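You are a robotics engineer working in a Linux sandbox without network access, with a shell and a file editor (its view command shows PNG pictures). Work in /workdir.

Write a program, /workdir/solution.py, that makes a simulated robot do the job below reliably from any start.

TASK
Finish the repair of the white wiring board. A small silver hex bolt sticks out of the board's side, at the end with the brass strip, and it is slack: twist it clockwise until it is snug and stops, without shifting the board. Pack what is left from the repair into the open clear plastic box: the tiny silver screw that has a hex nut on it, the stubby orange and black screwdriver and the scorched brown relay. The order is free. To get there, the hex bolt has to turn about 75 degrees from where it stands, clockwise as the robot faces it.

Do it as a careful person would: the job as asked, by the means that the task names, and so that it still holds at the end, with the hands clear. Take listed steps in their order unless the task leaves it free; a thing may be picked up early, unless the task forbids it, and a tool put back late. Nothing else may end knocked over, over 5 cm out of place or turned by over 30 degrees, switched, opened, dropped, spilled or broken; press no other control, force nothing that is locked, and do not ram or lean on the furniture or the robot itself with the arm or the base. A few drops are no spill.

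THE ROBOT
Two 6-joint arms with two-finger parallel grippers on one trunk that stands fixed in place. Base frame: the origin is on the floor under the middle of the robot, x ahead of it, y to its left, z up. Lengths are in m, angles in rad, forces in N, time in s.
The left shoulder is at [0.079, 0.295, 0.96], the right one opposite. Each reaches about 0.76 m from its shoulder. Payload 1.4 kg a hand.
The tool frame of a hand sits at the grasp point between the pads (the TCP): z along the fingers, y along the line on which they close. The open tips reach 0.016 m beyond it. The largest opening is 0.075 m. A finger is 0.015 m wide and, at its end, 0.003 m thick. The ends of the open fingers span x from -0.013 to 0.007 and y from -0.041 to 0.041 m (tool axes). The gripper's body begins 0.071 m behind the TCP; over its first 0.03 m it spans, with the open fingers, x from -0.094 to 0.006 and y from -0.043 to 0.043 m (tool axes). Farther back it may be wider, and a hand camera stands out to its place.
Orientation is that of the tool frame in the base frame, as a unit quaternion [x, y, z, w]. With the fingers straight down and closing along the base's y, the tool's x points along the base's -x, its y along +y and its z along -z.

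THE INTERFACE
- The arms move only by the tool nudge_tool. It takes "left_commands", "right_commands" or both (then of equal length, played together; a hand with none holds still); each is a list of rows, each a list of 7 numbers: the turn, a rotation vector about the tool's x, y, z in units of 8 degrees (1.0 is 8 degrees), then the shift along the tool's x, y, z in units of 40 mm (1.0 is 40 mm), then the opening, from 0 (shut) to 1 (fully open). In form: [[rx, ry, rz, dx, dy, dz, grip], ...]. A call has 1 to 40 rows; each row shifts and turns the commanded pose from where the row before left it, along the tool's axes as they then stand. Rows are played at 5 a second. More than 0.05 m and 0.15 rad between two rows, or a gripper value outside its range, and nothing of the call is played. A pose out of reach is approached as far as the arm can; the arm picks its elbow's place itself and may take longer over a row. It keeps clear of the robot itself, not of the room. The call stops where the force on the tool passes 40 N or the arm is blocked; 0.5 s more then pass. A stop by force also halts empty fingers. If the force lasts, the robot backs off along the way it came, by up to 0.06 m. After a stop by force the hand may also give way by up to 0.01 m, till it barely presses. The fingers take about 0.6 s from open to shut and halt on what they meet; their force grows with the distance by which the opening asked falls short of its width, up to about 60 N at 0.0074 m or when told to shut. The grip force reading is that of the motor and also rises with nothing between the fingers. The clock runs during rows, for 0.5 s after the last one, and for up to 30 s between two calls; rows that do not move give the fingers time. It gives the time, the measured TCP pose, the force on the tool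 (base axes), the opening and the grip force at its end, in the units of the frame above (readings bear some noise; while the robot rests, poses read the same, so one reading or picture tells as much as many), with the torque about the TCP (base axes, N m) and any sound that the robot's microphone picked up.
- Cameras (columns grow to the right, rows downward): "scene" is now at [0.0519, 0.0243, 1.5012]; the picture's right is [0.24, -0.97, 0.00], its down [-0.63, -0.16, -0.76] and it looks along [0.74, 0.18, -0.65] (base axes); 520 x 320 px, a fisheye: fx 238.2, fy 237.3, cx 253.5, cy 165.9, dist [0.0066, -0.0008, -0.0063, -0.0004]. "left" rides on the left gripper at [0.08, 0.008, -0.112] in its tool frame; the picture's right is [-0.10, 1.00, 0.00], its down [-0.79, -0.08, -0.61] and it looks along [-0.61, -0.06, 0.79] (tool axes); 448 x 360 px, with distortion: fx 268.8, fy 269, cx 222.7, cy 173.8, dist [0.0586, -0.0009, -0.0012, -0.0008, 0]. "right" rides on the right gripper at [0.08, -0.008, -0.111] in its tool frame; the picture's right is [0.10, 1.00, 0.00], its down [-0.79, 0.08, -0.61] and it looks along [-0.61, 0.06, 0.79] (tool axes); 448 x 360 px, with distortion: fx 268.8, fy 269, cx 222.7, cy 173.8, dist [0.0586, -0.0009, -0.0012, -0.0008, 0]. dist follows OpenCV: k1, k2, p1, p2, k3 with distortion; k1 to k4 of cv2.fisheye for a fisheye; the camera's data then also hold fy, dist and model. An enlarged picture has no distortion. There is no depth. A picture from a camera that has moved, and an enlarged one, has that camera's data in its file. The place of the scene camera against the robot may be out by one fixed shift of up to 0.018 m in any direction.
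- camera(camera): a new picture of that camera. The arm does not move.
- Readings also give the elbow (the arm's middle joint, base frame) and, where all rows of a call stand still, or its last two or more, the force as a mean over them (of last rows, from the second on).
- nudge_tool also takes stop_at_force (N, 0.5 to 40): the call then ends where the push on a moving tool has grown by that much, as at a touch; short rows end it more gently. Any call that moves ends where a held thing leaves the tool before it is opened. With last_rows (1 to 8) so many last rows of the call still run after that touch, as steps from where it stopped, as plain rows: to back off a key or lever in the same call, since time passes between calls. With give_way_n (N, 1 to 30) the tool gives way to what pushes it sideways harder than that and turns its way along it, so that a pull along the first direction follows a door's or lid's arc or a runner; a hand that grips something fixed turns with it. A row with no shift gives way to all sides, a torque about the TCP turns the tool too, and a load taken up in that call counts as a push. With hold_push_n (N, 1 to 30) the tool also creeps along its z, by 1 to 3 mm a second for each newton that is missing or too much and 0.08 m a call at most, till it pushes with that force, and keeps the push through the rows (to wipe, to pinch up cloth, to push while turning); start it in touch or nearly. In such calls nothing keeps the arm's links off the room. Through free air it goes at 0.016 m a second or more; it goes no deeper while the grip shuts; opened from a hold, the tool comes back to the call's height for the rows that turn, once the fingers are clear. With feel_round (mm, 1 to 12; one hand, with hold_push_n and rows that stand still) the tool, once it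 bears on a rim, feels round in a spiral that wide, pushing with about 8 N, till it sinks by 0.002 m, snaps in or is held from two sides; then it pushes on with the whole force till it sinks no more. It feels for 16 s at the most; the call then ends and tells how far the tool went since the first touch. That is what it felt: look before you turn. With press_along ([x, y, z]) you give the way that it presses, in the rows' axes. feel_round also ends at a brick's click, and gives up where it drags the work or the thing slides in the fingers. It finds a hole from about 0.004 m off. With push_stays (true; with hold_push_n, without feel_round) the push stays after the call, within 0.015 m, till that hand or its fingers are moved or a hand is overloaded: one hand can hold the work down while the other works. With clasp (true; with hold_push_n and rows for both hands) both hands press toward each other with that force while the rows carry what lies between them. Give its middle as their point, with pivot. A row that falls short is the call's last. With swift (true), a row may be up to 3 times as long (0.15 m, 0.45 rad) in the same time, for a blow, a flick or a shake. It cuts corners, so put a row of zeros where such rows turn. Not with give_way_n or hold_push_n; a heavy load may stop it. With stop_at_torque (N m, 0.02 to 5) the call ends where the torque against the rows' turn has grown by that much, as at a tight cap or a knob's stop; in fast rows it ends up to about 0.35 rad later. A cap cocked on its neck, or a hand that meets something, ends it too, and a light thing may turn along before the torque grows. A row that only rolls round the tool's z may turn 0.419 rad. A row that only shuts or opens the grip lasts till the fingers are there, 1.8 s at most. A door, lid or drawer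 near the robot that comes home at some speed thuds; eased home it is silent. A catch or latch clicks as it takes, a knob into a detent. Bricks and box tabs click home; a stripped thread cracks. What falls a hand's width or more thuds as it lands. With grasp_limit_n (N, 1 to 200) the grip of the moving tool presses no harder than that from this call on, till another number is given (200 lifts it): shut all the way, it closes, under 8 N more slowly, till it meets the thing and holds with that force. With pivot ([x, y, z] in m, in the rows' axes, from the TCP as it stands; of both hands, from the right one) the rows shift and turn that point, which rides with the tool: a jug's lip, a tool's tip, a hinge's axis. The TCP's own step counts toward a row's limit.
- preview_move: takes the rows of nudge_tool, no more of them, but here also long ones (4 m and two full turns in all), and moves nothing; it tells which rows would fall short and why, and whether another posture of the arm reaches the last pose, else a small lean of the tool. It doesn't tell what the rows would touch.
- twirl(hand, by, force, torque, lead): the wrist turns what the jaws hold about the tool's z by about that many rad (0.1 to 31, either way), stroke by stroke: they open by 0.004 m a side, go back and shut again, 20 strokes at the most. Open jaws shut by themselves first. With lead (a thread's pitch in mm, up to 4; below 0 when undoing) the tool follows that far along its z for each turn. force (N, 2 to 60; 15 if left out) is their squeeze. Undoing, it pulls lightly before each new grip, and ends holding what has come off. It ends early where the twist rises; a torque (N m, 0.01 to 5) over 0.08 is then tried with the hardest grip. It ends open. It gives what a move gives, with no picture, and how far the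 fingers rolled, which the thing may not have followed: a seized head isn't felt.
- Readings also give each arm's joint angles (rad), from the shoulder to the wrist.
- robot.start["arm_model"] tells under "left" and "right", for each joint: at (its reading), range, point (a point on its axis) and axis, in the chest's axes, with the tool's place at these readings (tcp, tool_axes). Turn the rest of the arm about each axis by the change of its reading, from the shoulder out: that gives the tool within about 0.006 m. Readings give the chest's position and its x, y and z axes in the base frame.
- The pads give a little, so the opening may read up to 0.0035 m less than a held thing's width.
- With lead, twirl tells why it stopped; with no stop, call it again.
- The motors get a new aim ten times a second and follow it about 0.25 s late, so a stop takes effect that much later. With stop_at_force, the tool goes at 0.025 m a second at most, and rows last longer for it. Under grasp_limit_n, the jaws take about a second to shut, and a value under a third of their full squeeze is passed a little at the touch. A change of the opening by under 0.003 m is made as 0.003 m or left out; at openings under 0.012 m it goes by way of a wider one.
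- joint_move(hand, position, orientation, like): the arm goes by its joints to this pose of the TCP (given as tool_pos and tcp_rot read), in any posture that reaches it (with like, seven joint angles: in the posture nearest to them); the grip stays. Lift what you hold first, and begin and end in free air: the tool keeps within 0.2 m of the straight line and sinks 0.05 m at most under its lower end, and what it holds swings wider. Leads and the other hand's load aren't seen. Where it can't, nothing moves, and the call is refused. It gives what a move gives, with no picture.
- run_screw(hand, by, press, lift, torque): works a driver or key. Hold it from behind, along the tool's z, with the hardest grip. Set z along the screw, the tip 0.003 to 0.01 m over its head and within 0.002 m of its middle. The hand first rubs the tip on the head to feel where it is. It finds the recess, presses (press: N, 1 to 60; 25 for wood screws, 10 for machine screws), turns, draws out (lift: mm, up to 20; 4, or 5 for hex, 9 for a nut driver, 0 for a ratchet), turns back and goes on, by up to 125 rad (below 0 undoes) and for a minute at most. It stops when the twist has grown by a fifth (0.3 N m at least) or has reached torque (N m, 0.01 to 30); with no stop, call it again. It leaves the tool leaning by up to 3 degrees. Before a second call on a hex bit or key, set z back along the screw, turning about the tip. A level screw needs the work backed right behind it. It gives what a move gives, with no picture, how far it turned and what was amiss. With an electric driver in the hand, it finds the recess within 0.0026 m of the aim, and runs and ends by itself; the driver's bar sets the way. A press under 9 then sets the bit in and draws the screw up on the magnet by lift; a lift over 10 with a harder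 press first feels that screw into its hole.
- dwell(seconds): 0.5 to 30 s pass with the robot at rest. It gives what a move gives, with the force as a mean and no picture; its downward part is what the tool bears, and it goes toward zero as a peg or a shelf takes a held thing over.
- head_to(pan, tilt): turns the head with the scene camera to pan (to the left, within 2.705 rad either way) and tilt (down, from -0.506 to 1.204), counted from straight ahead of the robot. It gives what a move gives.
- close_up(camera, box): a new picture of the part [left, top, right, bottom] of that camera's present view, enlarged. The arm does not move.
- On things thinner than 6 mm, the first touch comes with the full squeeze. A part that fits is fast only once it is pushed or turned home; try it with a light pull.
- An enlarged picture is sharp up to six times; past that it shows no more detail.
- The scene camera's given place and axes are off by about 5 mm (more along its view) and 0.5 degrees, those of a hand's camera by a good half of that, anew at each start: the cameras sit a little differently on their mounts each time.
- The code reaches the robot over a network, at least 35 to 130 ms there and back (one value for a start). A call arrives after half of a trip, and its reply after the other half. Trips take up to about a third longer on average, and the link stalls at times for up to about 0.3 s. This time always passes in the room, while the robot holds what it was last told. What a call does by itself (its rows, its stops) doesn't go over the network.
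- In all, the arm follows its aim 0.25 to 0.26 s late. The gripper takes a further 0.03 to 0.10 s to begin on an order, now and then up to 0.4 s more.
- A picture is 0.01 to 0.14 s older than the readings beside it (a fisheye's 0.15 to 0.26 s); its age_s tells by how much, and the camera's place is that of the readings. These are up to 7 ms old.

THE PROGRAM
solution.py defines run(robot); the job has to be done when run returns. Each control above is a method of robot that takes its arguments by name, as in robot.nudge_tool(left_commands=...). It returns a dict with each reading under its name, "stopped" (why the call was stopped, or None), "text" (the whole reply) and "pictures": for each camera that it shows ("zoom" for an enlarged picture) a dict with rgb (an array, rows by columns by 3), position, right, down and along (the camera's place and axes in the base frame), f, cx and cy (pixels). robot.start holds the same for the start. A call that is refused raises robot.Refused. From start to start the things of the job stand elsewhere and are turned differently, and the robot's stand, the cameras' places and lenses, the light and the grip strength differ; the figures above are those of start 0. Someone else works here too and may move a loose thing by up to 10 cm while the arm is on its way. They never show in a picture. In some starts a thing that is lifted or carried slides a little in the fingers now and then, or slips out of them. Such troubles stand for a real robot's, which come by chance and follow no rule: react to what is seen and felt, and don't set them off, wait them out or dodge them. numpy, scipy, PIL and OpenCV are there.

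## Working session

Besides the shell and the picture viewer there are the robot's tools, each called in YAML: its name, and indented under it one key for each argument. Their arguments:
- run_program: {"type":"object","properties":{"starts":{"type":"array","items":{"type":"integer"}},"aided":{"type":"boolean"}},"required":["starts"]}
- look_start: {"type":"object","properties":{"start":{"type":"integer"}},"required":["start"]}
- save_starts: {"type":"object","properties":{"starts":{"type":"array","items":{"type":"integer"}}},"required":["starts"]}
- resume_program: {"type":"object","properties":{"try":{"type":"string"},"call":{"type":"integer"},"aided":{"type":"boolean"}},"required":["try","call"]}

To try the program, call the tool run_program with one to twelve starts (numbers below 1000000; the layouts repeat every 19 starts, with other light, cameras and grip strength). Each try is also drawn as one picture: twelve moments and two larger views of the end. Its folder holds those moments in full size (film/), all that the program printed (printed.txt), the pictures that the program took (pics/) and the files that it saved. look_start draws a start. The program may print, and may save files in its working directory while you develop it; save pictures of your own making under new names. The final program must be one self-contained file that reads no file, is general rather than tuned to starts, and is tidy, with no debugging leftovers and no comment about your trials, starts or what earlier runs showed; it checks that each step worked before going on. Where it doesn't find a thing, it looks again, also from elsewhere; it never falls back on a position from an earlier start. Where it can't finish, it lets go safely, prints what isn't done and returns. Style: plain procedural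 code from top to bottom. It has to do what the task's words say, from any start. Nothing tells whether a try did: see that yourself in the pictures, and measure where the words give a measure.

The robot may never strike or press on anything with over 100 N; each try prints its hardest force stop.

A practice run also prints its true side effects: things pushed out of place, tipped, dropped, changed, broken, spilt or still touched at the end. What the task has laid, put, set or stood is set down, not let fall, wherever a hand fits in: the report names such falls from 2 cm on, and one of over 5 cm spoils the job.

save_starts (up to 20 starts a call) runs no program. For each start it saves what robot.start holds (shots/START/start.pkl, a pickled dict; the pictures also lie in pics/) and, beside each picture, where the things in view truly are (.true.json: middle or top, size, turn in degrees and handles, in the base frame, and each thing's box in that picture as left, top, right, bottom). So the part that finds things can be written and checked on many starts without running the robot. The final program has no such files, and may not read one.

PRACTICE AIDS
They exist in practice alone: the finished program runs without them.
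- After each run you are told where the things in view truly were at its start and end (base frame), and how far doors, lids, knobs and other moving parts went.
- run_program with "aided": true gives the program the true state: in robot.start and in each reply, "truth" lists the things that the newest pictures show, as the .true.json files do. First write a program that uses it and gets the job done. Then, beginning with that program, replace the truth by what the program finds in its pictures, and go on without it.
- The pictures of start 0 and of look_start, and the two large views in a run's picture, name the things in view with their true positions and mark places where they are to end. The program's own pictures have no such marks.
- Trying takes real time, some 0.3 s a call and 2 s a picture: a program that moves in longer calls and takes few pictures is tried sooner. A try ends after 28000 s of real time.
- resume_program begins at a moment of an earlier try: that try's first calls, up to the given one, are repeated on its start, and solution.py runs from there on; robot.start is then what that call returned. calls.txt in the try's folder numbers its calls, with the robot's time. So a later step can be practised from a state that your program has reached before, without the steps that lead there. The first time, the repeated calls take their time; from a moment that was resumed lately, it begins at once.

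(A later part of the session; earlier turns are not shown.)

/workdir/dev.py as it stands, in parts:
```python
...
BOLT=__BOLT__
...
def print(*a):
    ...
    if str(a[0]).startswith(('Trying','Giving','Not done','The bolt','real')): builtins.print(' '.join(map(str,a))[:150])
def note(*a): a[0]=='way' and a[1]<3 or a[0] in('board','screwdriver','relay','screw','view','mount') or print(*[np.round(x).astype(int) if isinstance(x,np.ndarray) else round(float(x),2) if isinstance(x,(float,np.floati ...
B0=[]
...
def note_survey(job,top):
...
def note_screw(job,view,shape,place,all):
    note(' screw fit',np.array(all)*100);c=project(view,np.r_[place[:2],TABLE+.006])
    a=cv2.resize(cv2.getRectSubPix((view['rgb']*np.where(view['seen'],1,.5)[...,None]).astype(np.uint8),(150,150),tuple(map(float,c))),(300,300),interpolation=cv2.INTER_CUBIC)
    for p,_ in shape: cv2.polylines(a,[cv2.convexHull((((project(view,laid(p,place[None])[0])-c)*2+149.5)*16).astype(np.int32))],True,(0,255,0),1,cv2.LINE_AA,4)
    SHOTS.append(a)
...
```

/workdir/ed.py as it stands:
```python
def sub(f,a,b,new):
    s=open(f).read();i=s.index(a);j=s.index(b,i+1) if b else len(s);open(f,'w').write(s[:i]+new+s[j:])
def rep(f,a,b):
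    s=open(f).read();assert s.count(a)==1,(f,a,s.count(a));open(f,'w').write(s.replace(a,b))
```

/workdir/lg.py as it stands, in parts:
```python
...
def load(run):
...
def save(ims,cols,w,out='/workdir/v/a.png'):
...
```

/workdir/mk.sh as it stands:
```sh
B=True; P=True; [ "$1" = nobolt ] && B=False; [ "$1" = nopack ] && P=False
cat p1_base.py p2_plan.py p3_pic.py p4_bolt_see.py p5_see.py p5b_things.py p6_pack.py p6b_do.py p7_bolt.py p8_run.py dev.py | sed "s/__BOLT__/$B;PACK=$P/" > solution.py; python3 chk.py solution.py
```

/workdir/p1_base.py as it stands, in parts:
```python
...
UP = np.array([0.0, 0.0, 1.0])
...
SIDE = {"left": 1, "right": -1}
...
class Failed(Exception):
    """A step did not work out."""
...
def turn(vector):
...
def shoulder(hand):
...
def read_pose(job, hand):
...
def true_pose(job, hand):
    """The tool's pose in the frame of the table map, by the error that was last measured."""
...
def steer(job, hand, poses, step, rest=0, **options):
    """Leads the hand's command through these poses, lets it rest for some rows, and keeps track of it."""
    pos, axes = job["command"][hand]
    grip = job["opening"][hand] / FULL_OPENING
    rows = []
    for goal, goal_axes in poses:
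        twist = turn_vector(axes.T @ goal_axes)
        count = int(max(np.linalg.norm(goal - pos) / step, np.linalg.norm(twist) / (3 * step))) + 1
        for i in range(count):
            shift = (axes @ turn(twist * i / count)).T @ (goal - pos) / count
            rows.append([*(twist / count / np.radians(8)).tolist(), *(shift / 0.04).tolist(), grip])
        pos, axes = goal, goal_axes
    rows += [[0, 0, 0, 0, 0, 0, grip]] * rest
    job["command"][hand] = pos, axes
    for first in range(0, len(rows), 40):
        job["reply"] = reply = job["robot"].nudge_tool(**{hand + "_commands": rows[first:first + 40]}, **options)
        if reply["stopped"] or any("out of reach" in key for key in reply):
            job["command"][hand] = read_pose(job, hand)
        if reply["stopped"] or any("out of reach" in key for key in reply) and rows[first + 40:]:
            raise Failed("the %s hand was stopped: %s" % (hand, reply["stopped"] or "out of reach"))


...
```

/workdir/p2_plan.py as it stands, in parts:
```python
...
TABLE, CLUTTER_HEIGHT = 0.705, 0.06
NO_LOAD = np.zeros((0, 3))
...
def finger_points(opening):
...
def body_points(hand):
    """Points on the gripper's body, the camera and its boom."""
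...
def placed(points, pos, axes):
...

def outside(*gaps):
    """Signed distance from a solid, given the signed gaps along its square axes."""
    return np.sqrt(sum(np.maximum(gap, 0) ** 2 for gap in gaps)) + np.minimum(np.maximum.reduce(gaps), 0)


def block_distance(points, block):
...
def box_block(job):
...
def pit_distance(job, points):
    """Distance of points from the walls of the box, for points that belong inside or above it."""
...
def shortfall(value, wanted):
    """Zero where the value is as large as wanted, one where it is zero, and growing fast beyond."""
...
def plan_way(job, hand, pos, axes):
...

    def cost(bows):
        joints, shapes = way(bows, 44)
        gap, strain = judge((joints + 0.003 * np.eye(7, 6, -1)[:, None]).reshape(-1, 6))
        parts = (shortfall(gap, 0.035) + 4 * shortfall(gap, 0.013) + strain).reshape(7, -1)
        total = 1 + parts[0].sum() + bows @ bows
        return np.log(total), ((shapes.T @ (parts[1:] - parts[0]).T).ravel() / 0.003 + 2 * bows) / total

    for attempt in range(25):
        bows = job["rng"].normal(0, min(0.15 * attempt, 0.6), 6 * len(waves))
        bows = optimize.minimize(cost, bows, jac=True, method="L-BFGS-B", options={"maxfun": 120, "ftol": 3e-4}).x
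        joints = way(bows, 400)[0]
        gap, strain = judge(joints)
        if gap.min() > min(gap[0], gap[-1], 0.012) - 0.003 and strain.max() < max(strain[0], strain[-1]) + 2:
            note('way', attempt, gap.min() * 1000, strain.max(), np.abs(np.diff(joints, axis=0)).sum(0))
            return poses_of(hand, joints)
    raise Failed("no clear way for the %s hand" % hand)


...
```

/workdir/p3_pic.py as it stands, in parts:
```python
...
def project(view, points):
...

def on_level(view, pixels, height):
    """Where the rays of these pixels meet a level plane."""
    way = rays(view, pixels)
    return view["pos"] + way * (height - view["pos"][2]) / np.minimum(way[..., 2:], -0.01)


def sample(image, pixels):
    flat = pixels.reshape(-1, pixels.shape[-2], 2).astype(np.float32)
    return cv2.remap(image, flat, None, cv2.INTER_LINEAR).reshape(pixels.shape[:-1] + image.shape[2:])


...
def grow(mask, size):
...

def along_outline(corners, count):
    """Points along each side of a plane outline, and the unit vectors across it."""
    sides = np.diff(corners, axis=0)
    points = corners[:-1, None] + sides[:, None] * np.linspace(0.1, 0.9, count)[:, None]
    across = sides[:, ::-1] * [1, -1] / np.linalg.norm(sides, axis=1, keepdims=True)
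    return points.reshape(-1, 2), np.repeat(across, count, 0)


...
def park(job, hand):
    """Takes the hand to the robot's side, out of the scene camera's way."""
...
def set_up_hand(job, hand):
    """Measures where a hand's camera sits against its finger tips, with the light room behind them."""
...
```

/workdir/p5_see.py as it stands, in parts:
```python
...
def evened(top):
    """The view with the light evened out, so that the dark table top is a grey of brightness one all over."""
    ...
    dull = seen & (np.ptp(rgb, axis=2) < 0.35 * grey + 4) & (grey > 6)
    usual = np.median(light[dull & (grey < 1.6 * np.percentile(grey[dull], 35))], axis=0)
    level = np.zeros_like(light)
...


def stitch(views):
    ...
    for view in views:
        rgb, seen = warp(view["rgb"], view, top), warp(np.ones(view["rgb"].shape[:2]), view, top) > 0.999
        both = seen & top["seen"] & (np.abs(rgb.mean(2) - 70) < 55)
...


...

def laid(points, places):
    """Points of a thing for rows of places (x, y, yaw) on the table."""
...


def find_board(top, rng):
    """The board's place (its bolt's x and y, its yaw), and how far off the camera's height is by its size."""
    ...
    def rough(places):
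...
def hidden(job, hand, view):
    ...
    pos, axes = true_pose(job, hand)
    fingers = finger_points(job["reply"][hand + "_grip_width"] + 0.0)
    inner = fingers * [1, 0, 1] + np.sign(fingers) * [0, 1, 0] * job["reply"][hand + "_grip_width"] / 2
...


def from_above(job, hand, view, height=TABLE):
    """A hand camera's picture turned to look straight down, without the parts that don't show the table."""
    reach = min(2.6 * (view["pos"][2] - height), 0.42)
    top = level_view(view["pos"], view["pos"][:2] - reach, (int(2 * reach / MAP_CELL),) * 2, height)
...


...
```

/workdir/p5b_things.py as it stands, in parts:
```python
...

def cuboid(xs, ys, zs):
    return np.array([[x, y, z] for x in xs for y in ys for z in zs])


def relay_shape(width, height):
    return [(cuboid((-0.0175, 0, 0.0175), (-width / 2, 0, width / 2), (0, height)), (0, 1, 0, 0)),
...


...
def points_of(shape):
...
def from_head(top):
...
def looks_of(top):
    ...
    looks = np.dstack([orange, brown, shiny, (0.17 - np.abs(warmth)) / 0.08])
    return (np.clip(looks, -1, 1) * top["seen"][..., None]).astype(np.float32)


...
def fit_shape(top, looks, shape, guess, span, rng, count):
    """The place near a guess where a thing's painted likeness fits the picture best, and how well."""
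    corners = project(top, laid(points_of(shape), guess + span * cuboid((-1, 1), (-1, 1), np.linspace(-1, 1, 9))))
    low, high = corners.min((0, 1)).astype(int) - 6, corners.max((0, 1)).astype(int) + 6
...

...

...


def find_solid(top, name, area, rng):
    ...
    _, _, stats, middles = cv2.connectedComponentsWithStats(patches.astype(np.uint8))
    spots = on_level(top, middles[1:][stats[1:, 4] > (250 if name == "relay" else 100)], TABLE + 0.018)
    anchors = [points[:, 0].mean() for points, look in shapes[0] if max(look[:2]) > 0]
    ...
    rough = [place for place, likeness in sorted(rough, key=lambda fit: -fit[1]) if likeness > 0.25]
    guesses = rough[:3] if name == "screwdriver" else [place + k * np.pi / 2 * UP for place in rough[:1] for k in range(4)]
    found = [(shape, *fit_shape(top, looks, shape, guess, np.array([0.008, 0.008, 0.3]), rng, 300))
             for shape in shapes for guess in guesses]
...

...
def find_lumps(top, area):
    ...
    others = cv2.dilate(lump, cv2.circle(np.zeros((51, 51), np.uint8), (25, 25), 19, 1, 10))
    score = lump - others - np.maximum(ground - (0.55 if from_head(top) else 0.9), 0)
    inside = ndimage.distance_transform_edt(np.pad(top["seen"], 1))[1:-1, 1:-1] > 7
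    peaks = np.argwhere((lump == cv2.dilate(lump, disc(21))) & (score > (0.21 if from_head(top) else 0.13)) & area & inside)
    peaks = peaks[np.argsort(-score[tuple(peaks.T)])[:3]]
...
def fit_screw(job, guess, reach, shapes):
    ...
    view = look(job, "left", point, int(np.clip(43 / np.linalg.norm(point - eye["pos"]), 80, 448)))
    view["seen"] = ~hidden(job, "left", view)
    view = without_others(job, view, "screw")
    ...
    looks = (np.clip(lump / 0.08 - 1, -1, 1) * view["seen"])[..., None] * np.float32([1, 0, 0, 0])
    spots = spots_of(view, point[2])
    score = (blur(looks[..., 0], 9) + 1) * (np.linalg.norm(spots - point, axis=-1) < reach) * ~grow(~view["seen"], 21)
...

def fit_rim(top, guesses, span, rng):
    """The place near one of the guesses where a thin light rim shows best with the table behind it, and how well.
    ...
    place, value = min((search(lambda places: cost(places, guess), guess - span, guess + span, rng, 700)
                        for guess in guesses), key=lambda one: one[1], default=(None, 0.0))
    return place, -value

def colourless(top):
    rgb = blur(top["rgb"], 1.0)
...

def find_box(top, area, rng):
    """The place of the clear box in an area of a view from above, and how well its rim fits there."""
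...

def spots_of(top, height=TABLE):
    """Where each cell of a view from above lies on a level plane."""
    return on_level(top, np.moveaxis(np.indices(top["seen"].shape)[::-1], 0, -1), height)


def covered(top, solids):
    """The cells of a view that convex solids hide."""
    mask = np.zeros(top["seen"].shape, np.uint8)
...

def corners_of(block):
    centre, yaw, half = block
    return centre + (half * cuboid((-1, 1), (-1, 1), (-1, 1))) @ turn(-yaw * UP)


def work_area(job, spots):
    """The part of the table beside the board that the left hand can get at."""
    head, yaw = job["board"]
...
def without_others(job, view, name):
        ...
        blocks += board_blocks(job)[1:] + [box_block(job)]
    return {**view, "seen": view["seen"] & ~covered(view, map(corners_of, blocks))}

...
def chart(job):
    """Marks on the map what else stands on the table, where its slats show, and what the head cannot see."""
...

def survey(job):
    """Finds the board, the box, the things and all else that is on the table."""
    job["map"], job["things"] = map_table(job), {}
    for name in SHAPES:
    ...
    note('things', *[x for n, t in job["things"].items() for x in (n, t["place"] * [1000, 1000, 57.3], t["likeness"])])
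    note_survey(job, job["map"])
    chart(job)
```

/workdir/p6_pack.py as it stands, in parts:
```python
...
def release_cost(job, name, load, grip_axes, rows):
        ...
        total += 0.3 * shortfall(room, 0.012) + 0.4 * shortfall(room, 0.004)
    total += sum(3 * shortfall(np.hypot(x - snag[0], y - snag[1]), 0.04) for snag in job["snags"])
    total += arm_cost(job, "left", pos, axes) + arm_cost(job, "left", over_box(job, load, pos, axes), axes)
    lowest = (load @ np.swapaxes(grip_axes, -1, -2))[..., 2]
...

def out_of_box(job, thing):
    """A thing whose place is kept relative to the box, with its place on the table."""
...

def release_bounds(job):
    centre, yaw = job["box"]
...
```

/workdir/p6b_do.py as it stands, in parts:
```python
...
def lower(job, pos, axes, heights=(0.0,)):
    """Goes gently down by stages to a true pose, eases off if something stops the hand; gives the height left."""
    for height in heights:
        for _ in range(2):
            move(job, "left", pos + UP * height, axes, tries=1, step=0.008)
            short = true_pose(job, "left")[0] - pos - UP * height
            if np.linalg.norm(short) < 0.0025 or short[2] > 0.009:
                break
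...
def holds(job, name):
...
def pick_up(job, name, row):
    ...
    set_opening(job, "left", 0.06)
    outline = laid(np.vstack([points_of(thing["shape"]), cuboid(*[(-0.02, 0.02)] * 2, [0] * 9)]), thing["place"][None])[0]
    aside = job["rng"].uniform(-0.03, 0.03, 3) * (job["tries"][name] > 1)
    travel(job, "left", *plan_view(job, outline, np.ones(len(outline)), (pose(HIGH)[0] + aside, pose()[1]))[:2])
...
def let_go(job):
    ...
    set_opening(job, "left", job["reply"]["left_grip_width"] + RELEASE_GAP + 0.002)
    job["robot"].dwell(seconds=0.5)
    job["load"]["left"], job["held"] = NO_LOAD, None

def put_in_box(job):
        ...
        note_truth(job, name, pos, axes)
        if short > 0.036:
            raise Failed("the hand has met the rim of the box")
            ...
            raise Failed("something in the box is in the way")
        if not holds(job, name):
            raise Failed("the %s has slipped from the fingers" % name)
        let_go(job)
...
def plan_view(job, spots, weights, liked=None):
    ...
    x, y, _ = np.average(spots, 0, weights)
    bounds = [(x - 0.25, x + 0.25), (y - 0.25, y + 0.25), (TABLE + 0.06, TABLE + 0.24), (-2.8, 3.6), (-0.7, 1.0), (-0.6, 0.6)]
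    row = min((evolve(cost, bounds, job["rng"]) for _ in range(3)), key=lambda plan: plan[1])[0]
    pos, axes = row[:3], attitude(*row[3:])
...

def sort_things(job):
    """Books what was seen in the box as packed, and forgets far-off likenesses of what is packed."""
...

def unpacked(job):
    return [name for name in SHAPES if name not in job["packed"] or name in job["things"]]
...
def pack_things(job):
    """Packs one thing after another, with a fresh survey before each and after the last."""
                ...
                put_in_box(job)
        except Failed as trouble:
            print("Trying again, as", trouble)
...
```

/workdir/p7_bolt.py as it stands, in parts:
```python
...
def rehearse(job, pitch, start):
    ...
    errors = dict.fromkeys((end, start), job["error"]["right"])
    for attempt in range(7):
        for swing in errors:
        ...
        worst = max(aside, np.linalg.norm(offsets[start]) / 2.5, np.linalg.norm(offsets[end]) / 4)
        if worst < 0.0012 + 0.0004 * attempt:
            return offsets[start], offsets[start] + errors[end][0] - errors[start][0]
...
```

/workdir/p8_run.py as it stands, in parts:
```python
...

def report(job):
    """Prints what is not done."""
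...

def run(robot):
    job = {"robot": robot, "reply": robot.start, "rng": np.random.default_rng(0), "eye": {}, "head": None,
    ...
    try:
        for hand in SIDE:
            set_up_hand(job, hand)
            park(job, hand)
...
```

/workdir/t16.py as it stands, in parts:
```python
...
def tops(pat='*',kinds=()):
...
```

View /workdir/v/a.png

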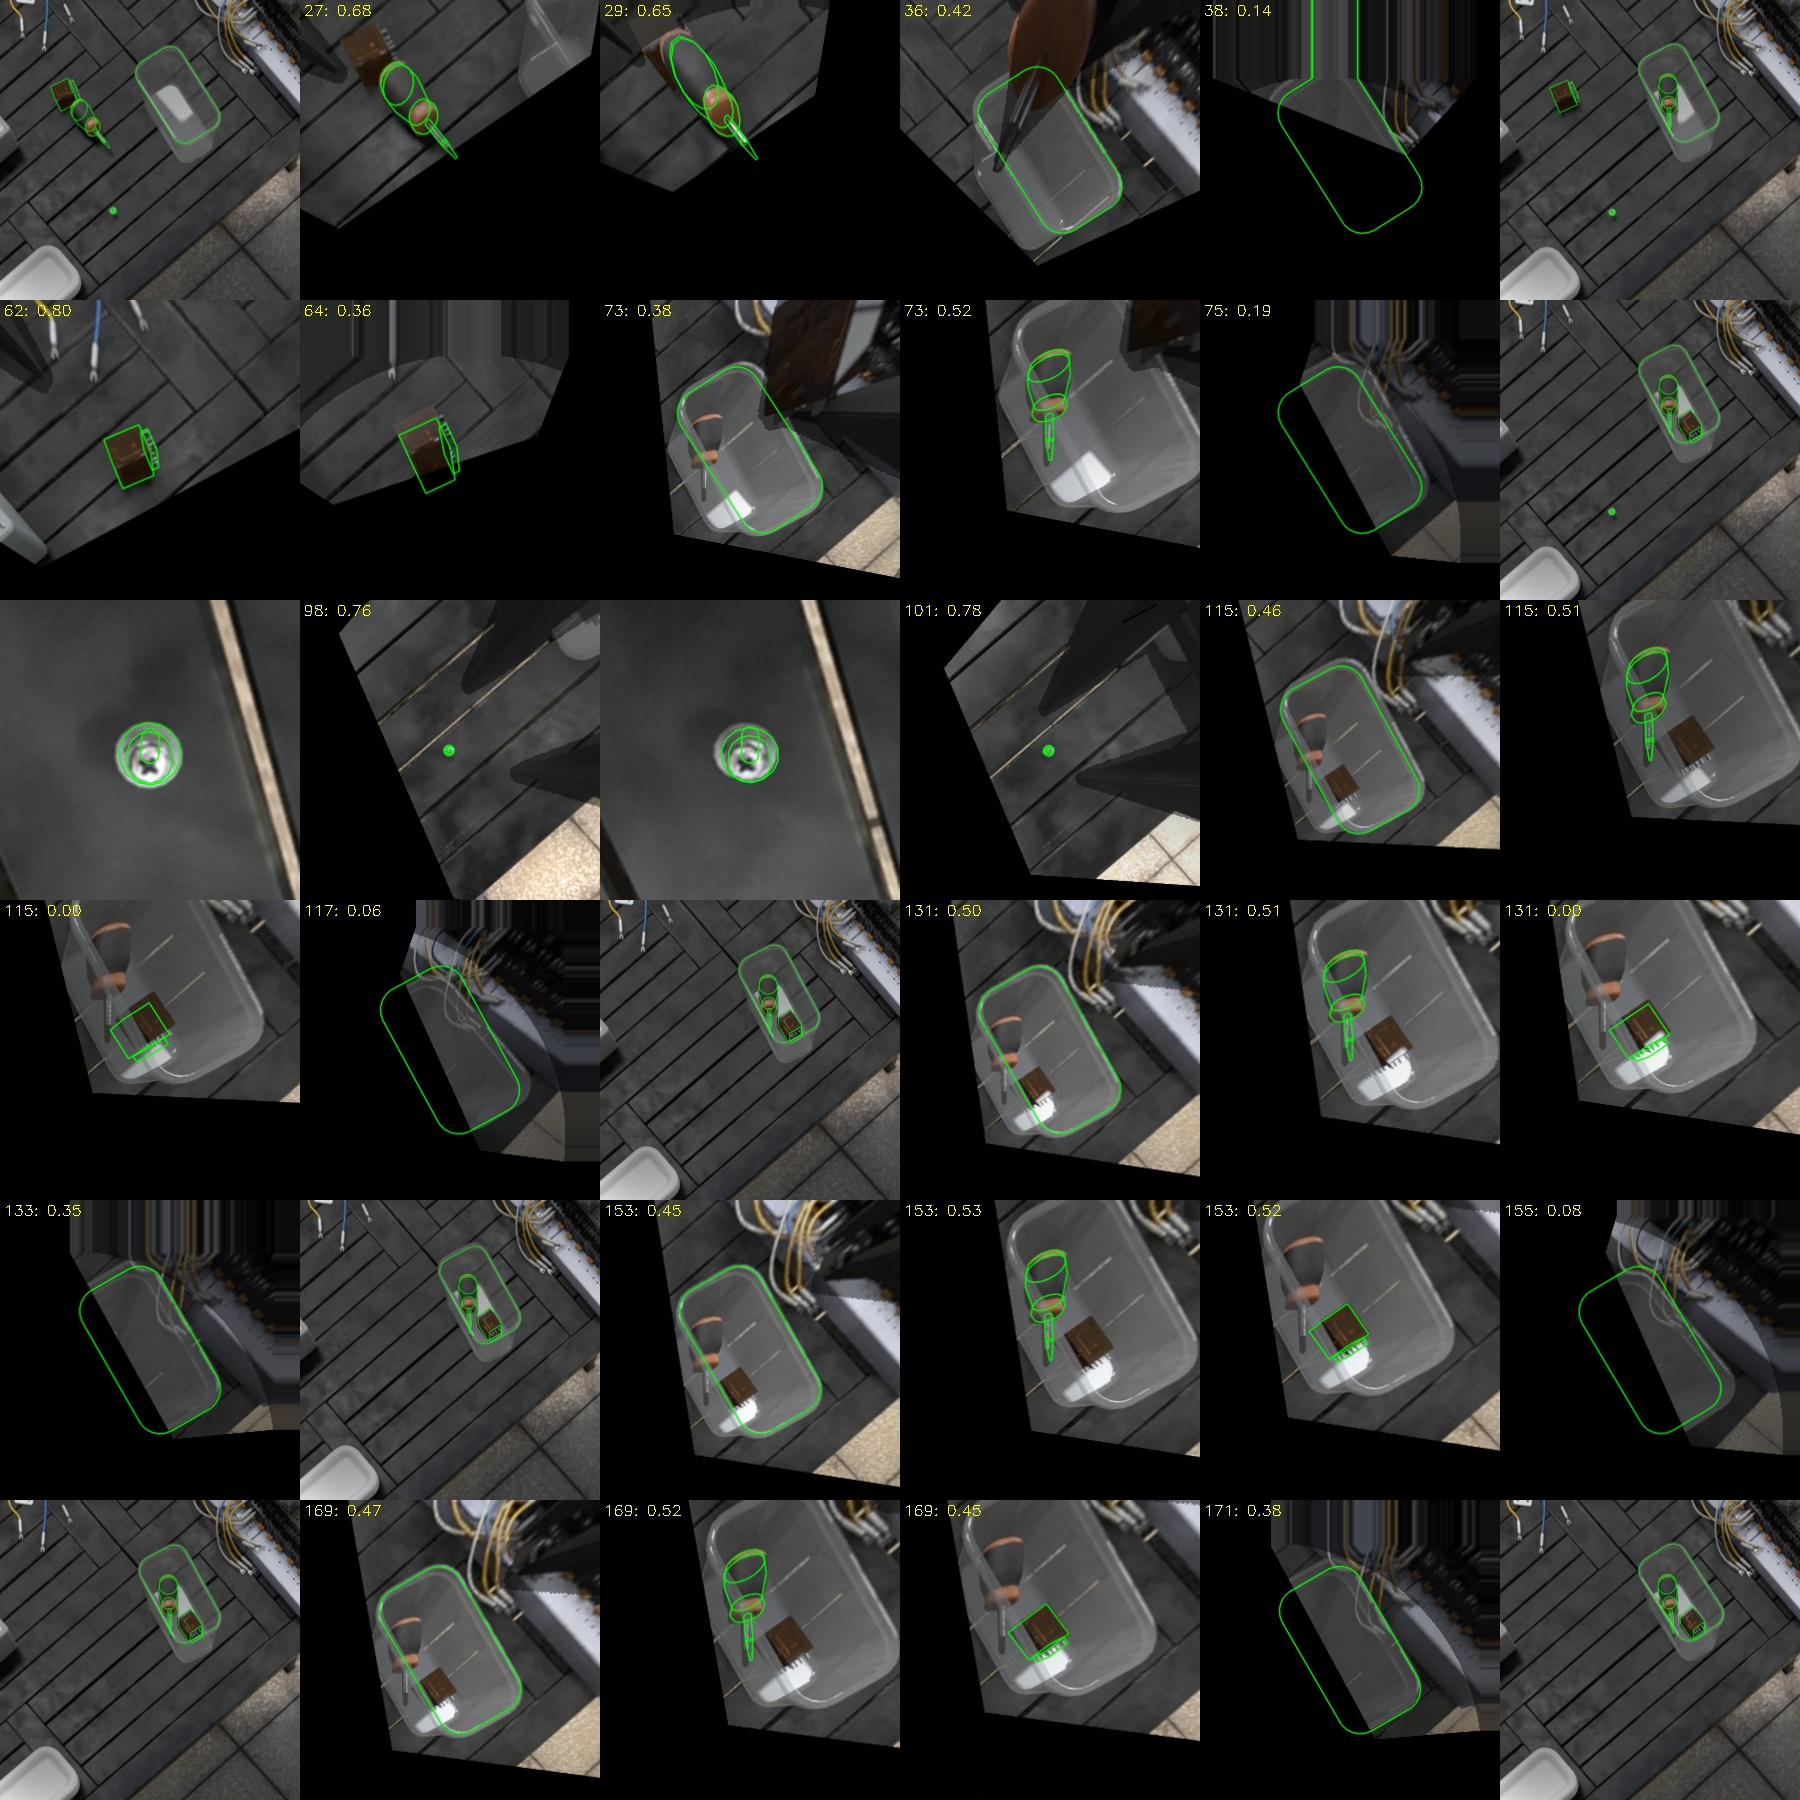

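```bash
cd /workdir && python3 show.py 021_start206 '' 37 48; python3 show.py 021_start206 '' 132 140; python3 show.py 021_start206 '' 170 182;  python3 show.py 021_start206 '' 195 208; cat > t45.py <<'E'
from t16 import *
from lg import load
run=sys.argv[1];L=pickle.load(open('runs/%s/log.pkl'%run,'rb'));T=[(i,j) for k,i,t,j,x in pickle.load(open('runs/%s/tops.pkl'%run,'rb'))]
M={m[0]:m for m in pickle.load(open('runs/%s/moves.pkl'%run,'rb'))}
for n in map(int,sys.argv[2:]):
    job=[j for i,j in T if i<n][-1];job['reply']=L[n][4];pos,axes=true_pose(job,'left')
    F=finger_points(job['reply']['left_grip_width']);B=body_points('left')
    # dense finger edges
    P=placed(F,pos,axes);d=pit_distance(job,P);b=np.maximum(pit_distance(job,placed(B,pos,axes)),block_distance(placed(B,pos,axes),box_block(job)))
    print(n,'tcp in box',((pos-job['box'][0])@turn(job['box'][1]*UP)*1000).round(),'finger',round(d.min()*1000),F[d.argmin()]*1000,'body',round(b.min()*1000),B[b.argmin()]*1000,'lead',(M[n][4]*1000).round() if n in M else '','res',(M[n][5]*1000).round() if n in M else '')
E
python3 t45.py 021_start206 134 135 136 137 176 177 178 179 200 201 202
```

```text
38  l 7 [0.685 0.041 0.805] [ 3.  5. 59.] [0.5, -0.7, 1.5] 0.0357  
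39  l 4 [0.687 0.041 0.804] [ 3.  4. 59.] [-7.0, 4.4, -0.6] 0.0357  
40  l 5 [0.688 0.039 0.81 ] [ 3.  5. 59.] [-0.6, 1.3, -1.4] 0.0357  
41  l 9 [0.687 0.041 0.78 ] [ 3.  5. 59.] [-14.9, 6.8, 3.3] 0.0357  
42  l 5 [0.687 0.038 0.782] [ 3.  4. 59.] [1.9, -1.3, -1.3] 0.0357  
43  l 7 [0.688 0.038 0.771] [ 3.  4. 59.] [-4.2, 2.3, 0.6] 0.0357  
44  l 5 [0.688 0.04  0.753] [ 3.  4. 59.] [-6.8, 3.3, 2.1] 0.0357  
45  l 2 [0.692 0.039 0.762] [ 4.  4. 60.] [-1.9, 1.8, 1.4] 0.0447  
47  l 12 [0.684 0.041 0.836] [ 3.  5. 58.] [0.5, 0.2, -1.9] 0.0447  
48  l 40 [-0.086  0.617  0.977] [113.   2.   3.] [1.2, 2.1, -0.6] 0.0447  
133  l 7 [ 0.649 -0.001  0.797] [-41.   8.  50.] [-1.0, 1.3, 2.1] 0.0081  
134  l 4 [0.646 0.001 0.788] [-42.   8.  50.] [-5.8, 2.1, 1.8] 0.0081  
135  l 4 [0.647 0.001 0.791] [-42.   8.  50.] [-5.6, 2.8, 1.1] 0.0081  
136  l 6 [ 0.65  -0.001  0.777] [-41.   8.  51.] [-2.7, 1.1, 1.6] 0.0081  
137  l 3 [ 0.651 -0.001  0.778] [-41.   8.  51.] [-7.3, 4.5, 0.7] 0.0081  
138  l 8 [0.648 0.001 0.822] [-41.   8.  50.] [1.2, -0.3, -2.8] 0.0081  
140  l 40 [-0.053  0.674  0.965] [102.   1.  10.] [-1.0, 5.0, 1.2] 0.0081  
171  l 7 [ 0.651 -0.001  0.795] [-41.   7.  51.] [-0.1, -0.1, 2.2] 0.0081  
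172  l 4 [0.648 0.    0.787] [-41.   7.  51.] [-1.6, 0.0, 1.8] 0.0081  
173  l 4 [ 0.649 -0.001  0.791] [-40.   7.  51.] [-6.4, 3.0, 0.3] 0.0081  
174  l 7 [ 0.65  -0.002  0.77 ] [-40.   8.  51.] [-1.4, 1.3, 2.0] 0.0081  
175  l 4 [ 0.649 -0.001  0.767] [-41.   7.  51.] [0.4, 0.1, 2.0] 0.0081  
176  l 5 [0.646 0.001 0.75 ] [-41.   7.  50.] [-2.3, 2.5, 2.0] 0.0081  
177  l 4 [ 0.648 -0.001  0.75 ] [-41.   7.  50.] [-6.7, 4.2, 2.2] 0.0081  
178  l 5 [ 0.654 -0.003  0.749] [-40.   7.  52.] [-7.4, 4.1, 4.6] 0.0081  
179  l 3 [ 0.656 -0.003  0.751] [-40.   8.  52.] [-5.7, 2.1, 0.9] 0.0081  
180  l 10 [0.645 0.002 0.816] [-41.   7.  50.] [-2.2, 0.2, -3.9] 0.0081  
182  l 40 [-0.07   0.633  0.971] [108.   1.   4.] [-0.5, 3.0, 0.7] 0.0081  
195  l 12 [ 0.636 -0.018  0.809] [ 13. -28.  35.] [-4.7, 2.8, 1.1] 0.0081  
197  l 5 [ 0.633 -0.019  0.792] [ 13. -27.  35.] [0.0, 0.2, 1.3] 0.0081  
198  l 6 [ 0.631 -0.018  0.773] [ 13. -27.  35.] [1.0, 0.2, 1.8] 0.0081  
199  l 5 [ 0.63  -0.018  0.759] [ 13. -27.  34.] [-3.0, 1.5, 1.5] 0.0081  
200  l 5 [ 0.635 -0.019  0.751] [ 13. -28.  35.] [-6.6, 4.5, 1.1] 0.0081  
201  l 4 [ 0.635 -0.02   0.751] [ 13. -28.  35.] [0.7, -0.7, 2.4] 0.0081  
202  l 3 [ 0.636 -0.019  0.752] [ 13. -28.  36.] [0.2, -0.7, 0.2] 0.0081  
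203  l 2 [ 0.638 -0.021  0.756] [ 13. -28.  36.] [2.9, -1.6, 0.2] 0.0171  
205  l 9 [ 0.63  -0.016  0.8  ] [ 13. -27.  34.] [-0.4, 0.3, -2.0] 0.0171  
206  l 40 [-0.053  0.642  0.983] [111.   1.   7.] [0.0, 2.6, -0.4] 0.0171  
207  l 6 [-0.091  0.596  0.983] [116.   1.   1.] [-1.0, 4.1, 0.8] 0.0171  
134 tcp in box [-28. -12.  84.] finger 19 [-2.   -7.05 16.  ] body 63 [  6. -43. -75.] lead [ -2.  13.  12. -14.   6.  -3.] res [ 0.  2.  8. -9.  3. -2.]
135 tcp in box [-27. -13.  87.] finger 21 [ 6.   -7.05 16.  ] body 65 [  6. -43. -75.] lead [-2. 11. -3.  2.  4. -1.] res [ 0.  3. -4.  2.  1. -1.]
136 tcp in box [-25. -16.  73.] finger 9 [-4.   -7.05 16.  ] body 50 [  6. -43. -75.] lead [-3.  8.  3. -5.  2. -0.] res [ -0. -13.  -3.  -1.   2.  -2.]
137 tcp in box [-24. -15.  74.] finger 10 [-4.   -7.05 16.  ] body 50 [  6. -43. -75.] lead  res 
176 tcp in box [-29. -11.  47.] finger 10 [-4.   -7.05 16.  ] body 28 [  6. -43. -75.] lead [-3. 12. 15. -9. -3. -4.] res [-0. -6. 16. -5.  0.  4.]
177 tcp in box [-28. -13.  48.] finger 8 [-4.   -7.05 16.  ] body 27 [  6. -43. -75.] lead [-3. 18. -3.  2. -3. -7.] res [-1.  2.  3. -6.  1.  1.]
178 tcp in box [-23. -19.  47.] finger 2 [-4.   -7.05 16.  ] body 23 [  6. -43. -75.] lead [-2. 16. -6. -5. -4. -9.] res [  0.  -5. -22.   3.  -1.  -3.]
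179 tcp in box [-22. -19.  48.] finger 2 [-4.   -7.05 16.  ] body 24 [  6. -43. -75.] lead  res 
200 tcp in box [-52. -11.  47.] finger 8 [  6.    21.05 -42.  ] body 29 [  6.  43. -75.] lead [ -3.  14.  -3. -11.  -1.  -4.] res [ 1. -1. -7. -6.  1.  2.]
201 tcp in box [-53. -11.  47.] finger 9 [  6.    21.05 -42.  ] body 29 [  6.  43. -75.] lead [-4. 15.  4.  2. -2. -6.] res [ -0.   1. -10.  -5.  -0.   1.]
202 tcp in box [-51. -11.  49.] finger 10 [  6.    21.05 -42.  ] body 30 [  6.  43. -75.] lead  res 
```

```bash
cd /workdir && for r in 200 205 207; do echo "== $r"; grep -v '^  reh\|^sw \|^lumps\|^bolt seen\|^locate\|screw fit' runs/021_start$r/notes.txt | cut -c1-120 | grep -B9 -A3 '^Trying'; done; python3 show.py 021_start200 '' | grep -B3 -A1 'left the tool\|thud'
```

```text
== 200
survey -18.68 [331 127  46] box [348 416  41] 0.85
things screwdriver [196 607 322] 0.73 relay [353 613 300] 0.78
grasp plan screwdriver [ 0  1 23 -2 -2  8] 0.25
 saw 0.66 [ 0 -1  5]
 saw 0.45 [ 0 -1  0]
  at [-0.   0.  -0.9] [-0. -0.  0.] [0.8, 0.3, 1.7] 0.052 #32
grip 34.6
Trying again, as the left hand was stopped: stopped in row 5 (left hand): the held thing left the tool; the commanded po
survey -18.68 [331 127  46] box [348 416  41] 0.85
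things screwdriver [191 603 325] 0.73 relay [353 614 303] 0.77
grasp plan screwdriver [ 0  1 23 -1 -2  8] 0.25
== 205
  at [-0.7  0.2 -1.6] [ 0. -0.  0.] [0.4, 0.0, 2.6] 0.0279 #103
grip 9.0
release plan [-54   4   9  -1   7   1] 0.34
 saw 0.51 [ 3 -3 -1]
 saw 0.51 [  1  14 358]
 saw 0.65 [  1  -7 179]
release plan [-12 -10   8  -2   4  -6] 0.49 3.56
 saw 0.37 [-1  1  0]
  at [ 0.9  0.4 11.3] [-0.  0.  0.] [0.3, 0.2, 1.4] 0.0088 #116
Trying again, as something in the box is in the way
survey -9.83 [313 108  50] box [335 425  57] 0.96
things screwdriver [357 469 226] 0.56
release plan [-33  21   4 -90   6   3] 0.7
 saw 0.71 [1 2 0]
 saw 0.53 [  6   8 353]
 saw 0.5 [   4    2 -180]
release plan [-33  21   4 -90   6   3] 0.7 0.7
 saw 0.67 [-1  0  0]
  at [ 0.5  2.1 15.7] [1. 0. 0.] [0.0, 0.2, 2.7] 0.0088 #137
Trying again, as something in the box is in the way
survey -9.83 [313 108  50] box [335 425  57] 0.95
things screwdriver [358 469 225] 0.55
release plan [-58  -4   4   0   6  -2] 1.05
== 207
survey -16.98 [364 101  47] box [406 360   9] 0.83
things screwdriver [278 533  -6] 0.71 relay [382 586 303] 0.82 screw [276 435   0] 0.0
grasp plan screwdriver [ 0  1 24 -1 -2  7] 0.24
 saw 0.68 [ 4 -4  7]
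 saw -0.07 [ 10  10 -17]
Trying again, as the screwdriver does not show where it was
survey -16.98 [364 101  47] box [406 360   9] 0.83
things screwdriver [244 578   1] 0.68 relay [382 586 302] 0.81 screw [276 435   0] 0.0
grasp plan screwdriver [ 0  0 22  2 -2  8] 0.25
30  l 5 [0.205 0.607 0.752] [-37.  -3.  23.] [-0.3, -1.2, 0.6] 0.052  
31  l 7 [0.205 0.608 0.726] [-37.  -3.  23.] [0.8, 0.3, 1.7] 0.052  
32  l 2 [0.205 0.608 0.726] [-37.  -3.  23.] [-0.1, 0.4, 1.2] 0.0346  
33  l 10 [0.204 0.606 0.778] [-37.  -4.  23.] [0.0, 0.2, 0.4] 0.0 stopped in row 5 (left hand): the held thing left the tool; the commanded pose is now the measured one 
35  l 32 [-0.062  0.601  0.984] [110.  -4.  -1.] [-0.8, 2.1, -0.3] 0.0  
```

```bash
cd /workdir && cat > endbox.py <<'E'
# crops of the box from the last scene tiles of each run
import json,glob,sys,re,numpy as np,cv2
from lg import save
ims=[]
for arg in sys.argv[1:]:
    run,x,y=arg.split(',');P=np.array([float(x),float(y),0.72]);best=None
    fs=[f for f in sorted(glob.glob('runs/%s/pics/*_zoom.json'%run)) if json.load(open(f))['position'][2]>1.3][-8:]
    for f in fs:
        j=json.load(open(f));l=(P-j['position'])@np.c_[j['right'],j['down'],j['along']];p=l[:2]/l[2]*j['f']+[j['cx'],j['cy']]
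        d=np.abs(p-260).max()
        if l[2]>0 and (best is None or d<best[0]): best=d,f,p
    im=cv2.imread(best[1][:-5]+'.png')[...,::-1];o=cv2.resize(cv2.getRectSubPix(np.ascontiguousarray(im),(280,280),tuple(map(float,np.clip(best[2],140,380)))),(400,400),interpolation=cv2.INTER_CUBIC)
    cv2.putText(o,run,(4,16),0,.55,(255,255,0));ims.append(o)
save(ims,min(4,len(ims)),400)
E
python3 endbox.py 021_start200,.352,.428 021_start204,.327,.425 021_start205,.346,.425 021_start206,.667,.025
```

```text
(no output)
```

View /workdir/v/a.png

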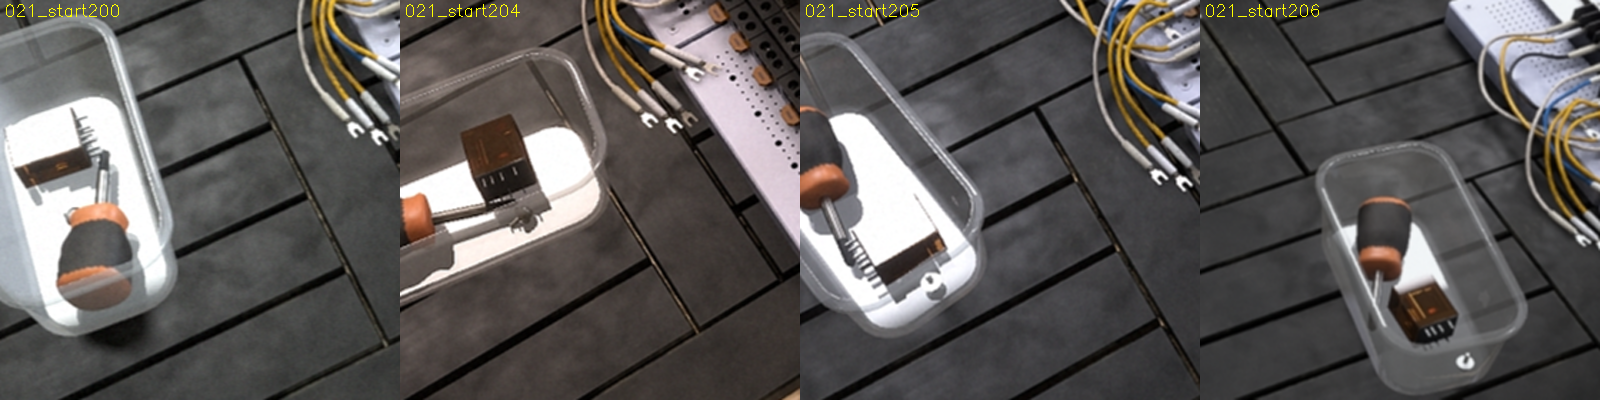

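```bash
cd /workdir && rm -f runs/021*/tops.pkl; python3 - <<'E'
from ed import *
rep('p5_see.py','''    usual = np.median(''','''    if not dull.any():
        return {**top, "seen": np.zeros_like(top["seen"])}
    usual = np.median(''')
rep('p5_see.py','reach = min(2.6 * (view["pos"][2] - height), 0.42)','reach = np.clip(2.6 * (view["pos"][2] - height), 0.1, 0.42)')
sub('p5_see.py','    fingers = finger_points(job["reply"][hand + "_grip_width"] + 0.0)','def from_above','''    opening = job["reply"][hand + "_grip_width"]
    outer = finger_points(opening)
    fingers, sides = np.r_[outer, outer * [1, 0, 1] + np.sign(outer) * [0, opening / 2, 0]], np.tile(outer[:, 1], 2)
    solids = [fingers[sides > 0], fingers[sides < 0], cuboid((-0.1, 0.006), (-0.075, 0.075), (-0.058, -0.12)),
              job["load"][hand]]
    return grow(covered(view, [placed(solid, pos, axes) for solid in solids if len(solid)]), 13)


''')
# helpers move up to where they are first needed
s=open('p5b_things.py').read()
def cut(a,b):
    global s
    i=s.index(a);j=s.index(b,i+1);t=s[i:j];s=s[:i]+s[j:];return t
cub=cut('def cuboid','def relay_shape');spots=cut('def spots_of','def covered');cov=cut('def covered','def corners_of');cor=cut('def corners_of','def work_area');col=cut('def colourless','def find_box')
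s=s.replace('def fit_rim',col+'def fit_rim');open('p5b_things.py','w').write(s)
cov=cov.replace('covered(top','covered(view').replace('top["seen"].shape','view["rgb"].shape[:2]').replace('project(top','project(view').replace('The cells of','The part of')
rep('p3_pic.py','def along_outline',cov+'def along_outline')
rep('p3_pic.py','def sample(',spots.replace('spots_of(top','spots_of(view').replace('each cell of a view from above lies on','the ray of each pixel meets').replace('on_level(top','on_level(view').replace('top["seen"]','view["seen"]')+'def sample(')
s=open('p5_see.py').read();laid=cut('def laid','def find_board');open('p5_see.py','w').write(s)
rep('p2_plan.py','def outside(',laid+cub+cor+'def outside(')
rep('p2_plan.py','def corners_of(block):\n','def corners_of(block):\n    """The corners of an upright block, which is given by its centre, its yaw and its half sizes."""\n')
rep('p5b_things.py','default=(None, 0.0))','default=(np.zeros(3), 0.0))')
rep('p6_pack.py','    total += sum(3 * shortfall(np.hypot(x - snag[0], y - snag[1]), 0.04) for snag in job["snags"])\n',
 '    snagged = sum(shortfall(np.hypot(x - snag[0], y - snag[1]), 0.04) for snag in job["snags"][-3:])\n    total += 3 * np.tanh(snagged)\n')
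sub('p6b_do.py','        if short > 0.036:','        if not holds(job, name):\n            raise Failed("the %s has sl','''        if short > 0.008 and short + row[0, 2] > (0.018 if len(job["snags"]) < 3 else 0.04):
            job["snags"].append(row[0, :2])
            raise Failed("the hand does not get down to the floor of the box")
''')
rep('p6b_do.py','''    job["robot"].dwell(seconds=0.5)
    job["load"]["left"], job["held"] = NO_LOAD, None''','''    job["robot"].dwell(seconds=0.5)
    job["load"]["left"], job["held"], job["snags"] = NO_LOAD, None, []''')
rep('p6b_do.py','''    for height in heights:
        for _ in range(2):''','''    friction = max(0.009, 0.02 * np.linalg.norm((pos - shoulder("left"))[:2]))
    for height in heights:
        for _ in range(2):''')
rep('p6b_do.py','< 0.0025 or short[2] > 0.009:','< 0.0025 or short[2] > friction:')
rep('p1_base.py','''        job["reply"] = reply = job["robot"].nudge_tool(**{hand + "_commands": rows[first:first + 40]}, **options)
        if reply["stopped"] or any("out of reach" in key for key in reply):
            job["command"][hand] = read_pose(job, hand)
        if reply["stopped"] or any("out of reach" in key for key in reply) and rows[first + 40:]:
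''','''        job["reply"] = reply = job["robot"].nudge_tool(**{hand + "_commands": rows[first:first + 40]}, **options)
        fell_short = any("out of reach" in key for key in reply)
        if reply["stopped"] or fell_short:
            job["command"][hand] = read_pose(job, hand)
        if reply["stopped"] or fell_short and rows[first + 40:]:
''')
sub('p8_run.py','def report','def run(','''def set_up(job):
    for hand in SIDE:
        set_up_hand(job, hand)
        park(job, hand)


def attempt(job, step):
    """Takes a step of the job; tells whether it came to its end."""
    try:
        step(job)
    except (Failed, job["robot"].Refused) as trouble:
        print("Giving up a step, as", trouble)
        return False
    return True


def report(job):
    """Prints what is not done."""
    undone = ["the %s is not known to be in the box" % name for name in unpacked(job)]
    if not job["snug"]:
        undone.append("the bolt is not known to be snug, it has turned by %.0f degrees" % np.degrees(job["turned"]))
    if "board before" in job and np.linalg.norm(job["board"][0] - job["board before"][0]) > 0.006:
        undone.append("the board has not stayed in its place")
    print("Not done: " + "; ".join(undone) + "." if undone else "The bolt is snug and the three things are in the box.")


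''')
sub('p8_run.py','    try:\n        for hand in SIDE:',None,'''    if attempt(job, set_up):
        if PACK: attempt(job, pack_things)
        if BOLT: attempt(job, tighten_bolt)
        attempt(job, survey)
    report(job)
''')
rep('p2_plan.py','for attempt in range(25):\n        bows = job["rng"].normal(0, min(0.15 * attempt, 0.6)','for retries in range(25):\n        bows = job["rng"].normal(0, min(0.15 * retries, 0.6)')
rep('p2_plan.py',"note('way', attempt,","note('way', retries,")
rep('p7_bolt.py','for attempt in range(7)','for retries in range(7)');rep('p7_bolt.py','0.0004 * attempt','0.0004 * retries')
# sort_things becomes part of the survey
s=open('p6b_do.py').read();st=cut('def sort_things','def unpacked');s=s.replace('            survey(job)\n            sort_things(job)\n','            survey(job)\n');open('p6b_do.py','w').write(s)
s=open('p6_pack.py').read();ob=cut('def out_of_box','def release_bounds');open('p6_pack.py','w').write(s)
rep('p5b_things.py','def survey(job)',ob+st+'def survey(job)')
rep('p5b_things.py','''    note_survey(job, job["map"])
    chart(job)''','''    note_survey(job, job["map"])
    sort_things(job)
    chart(job)''')
rep('dev.py',",'view','mount')",",'view')")
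E
cat > final.py <<'E'
import re
parts='p1_base p2_plan p3_pic p4_bolt_see p5_see p5b_things p6_pack p6b_do p7_bolt p8_run'.split()
src='\n\n\n'.join(open(p+'.py').read().strip('\n') for p in parts)+'\n'
out=[];depth=0
for line in src.split('\n'):
    if depth>0 or re.match(r'\s*(note(_\w+)?\(|\(reach > 0.01 or)',line):
        depth+=line.count('(')-line.count(')');continue
    out.append(re.sub(r'if (PACK|BOLT): ','',line))
src='\n'.join(out);assert 'note' not in src
open('solution.py','w').write(src)
for i,l in enumerate(out):
    if len(l)>120: print('long',i+1,l.strip()[:70])
E
python3 final.py; python3 chk.py solution.py
```

```text
long 825 guesses = rough[:3] if name == "screwdriver" else [place + k * np.pi /
long 851 peaks = np.argwhere((lump == cv2.dilate(lump, disc(21))) & (score > (0
long 1277 outline = laid(np.vstack([points_of(thing["shape"]), cuboid(*[(-0.02, 
long 1374 bounds = [(x - 0.25, x + 0.25), (y - 0.25, y + 0.25), (TABLE + 0.06, T
unused ['screw_shape'] 1647 lines
```

```bash
cd /workdir && python3 - <<'E'
from ed import *
rep('p5b_things.py','''    guesses = rough[:3] if name == "screwdriver" else [place + k * np.pi / 2 * UP for place in rough[:1] for k in range(4)]
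''','''    guesses = rough[:3]
    if name == "relay":
        guesses = [place + quarter * np.pi / 2 * UP for place in rough[:1] for quarter in range(4)]
''')
rep('p5b_things.py','''    score = lump - others - np.maximum(ground - (0.55 if from_head(top) else 0.9), 0)
''','''    lightest, least = (0.55, 0.21) if from_head(top) else (0.9, 0.13)
    score = lump - others - np.maximum(ground - lightest, 0)
''')
rep('p5b_things.py','(score > (0.21 if from_head(top) else 0.13))','(score > least)')
rep('p6b_do.py','''    outline = laid(np.vstack([points_of(thing["shape"]), cuboid(*[(-0.02, 0.02)] * 2, [0] * 9)]), thing["place"][None])[0]
''','''    surroundings = cuboid((-0.02, 0.02), (-0.02, 0.02), [0] * 9)
    outline = laid(np.r_[points_of(thing["shape"]), surroundings], thing["place"][None])[0]
''')
rep('p6b_do.py','(TABLE + 0.06, TABLE + 0.24), (-2.8, 3.6), (-0.7, 1.0), (-0.6, 0.6)]','(TABLE + 0.06, TABLE + 0.24),\n              (-2.8, 3.6), (-0.7, 1.0), (-0.6, 0.6)]')
rep('p6b_do.py','        except Failed as trouble:','        except (Failed, job["robot"].Refused) as trouble:')
rep('p8_run.py','        attempt(job, survey)\n','        attempt(job, check_over)\n')
rep('p8_run.py','def attempt(','''def check_over(job):
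    """Looks over the table once more, and packs what still lies there."""
    survey(job)
    if unpacked(job):
        pack_things(job)


def attempt(''')
E
python3 final.py; sh mk.sh; python3 -c "import solution"
```

```text
unused ['NM', 'VERB', 'screw_shape', 'tag'] 1750 lines
```

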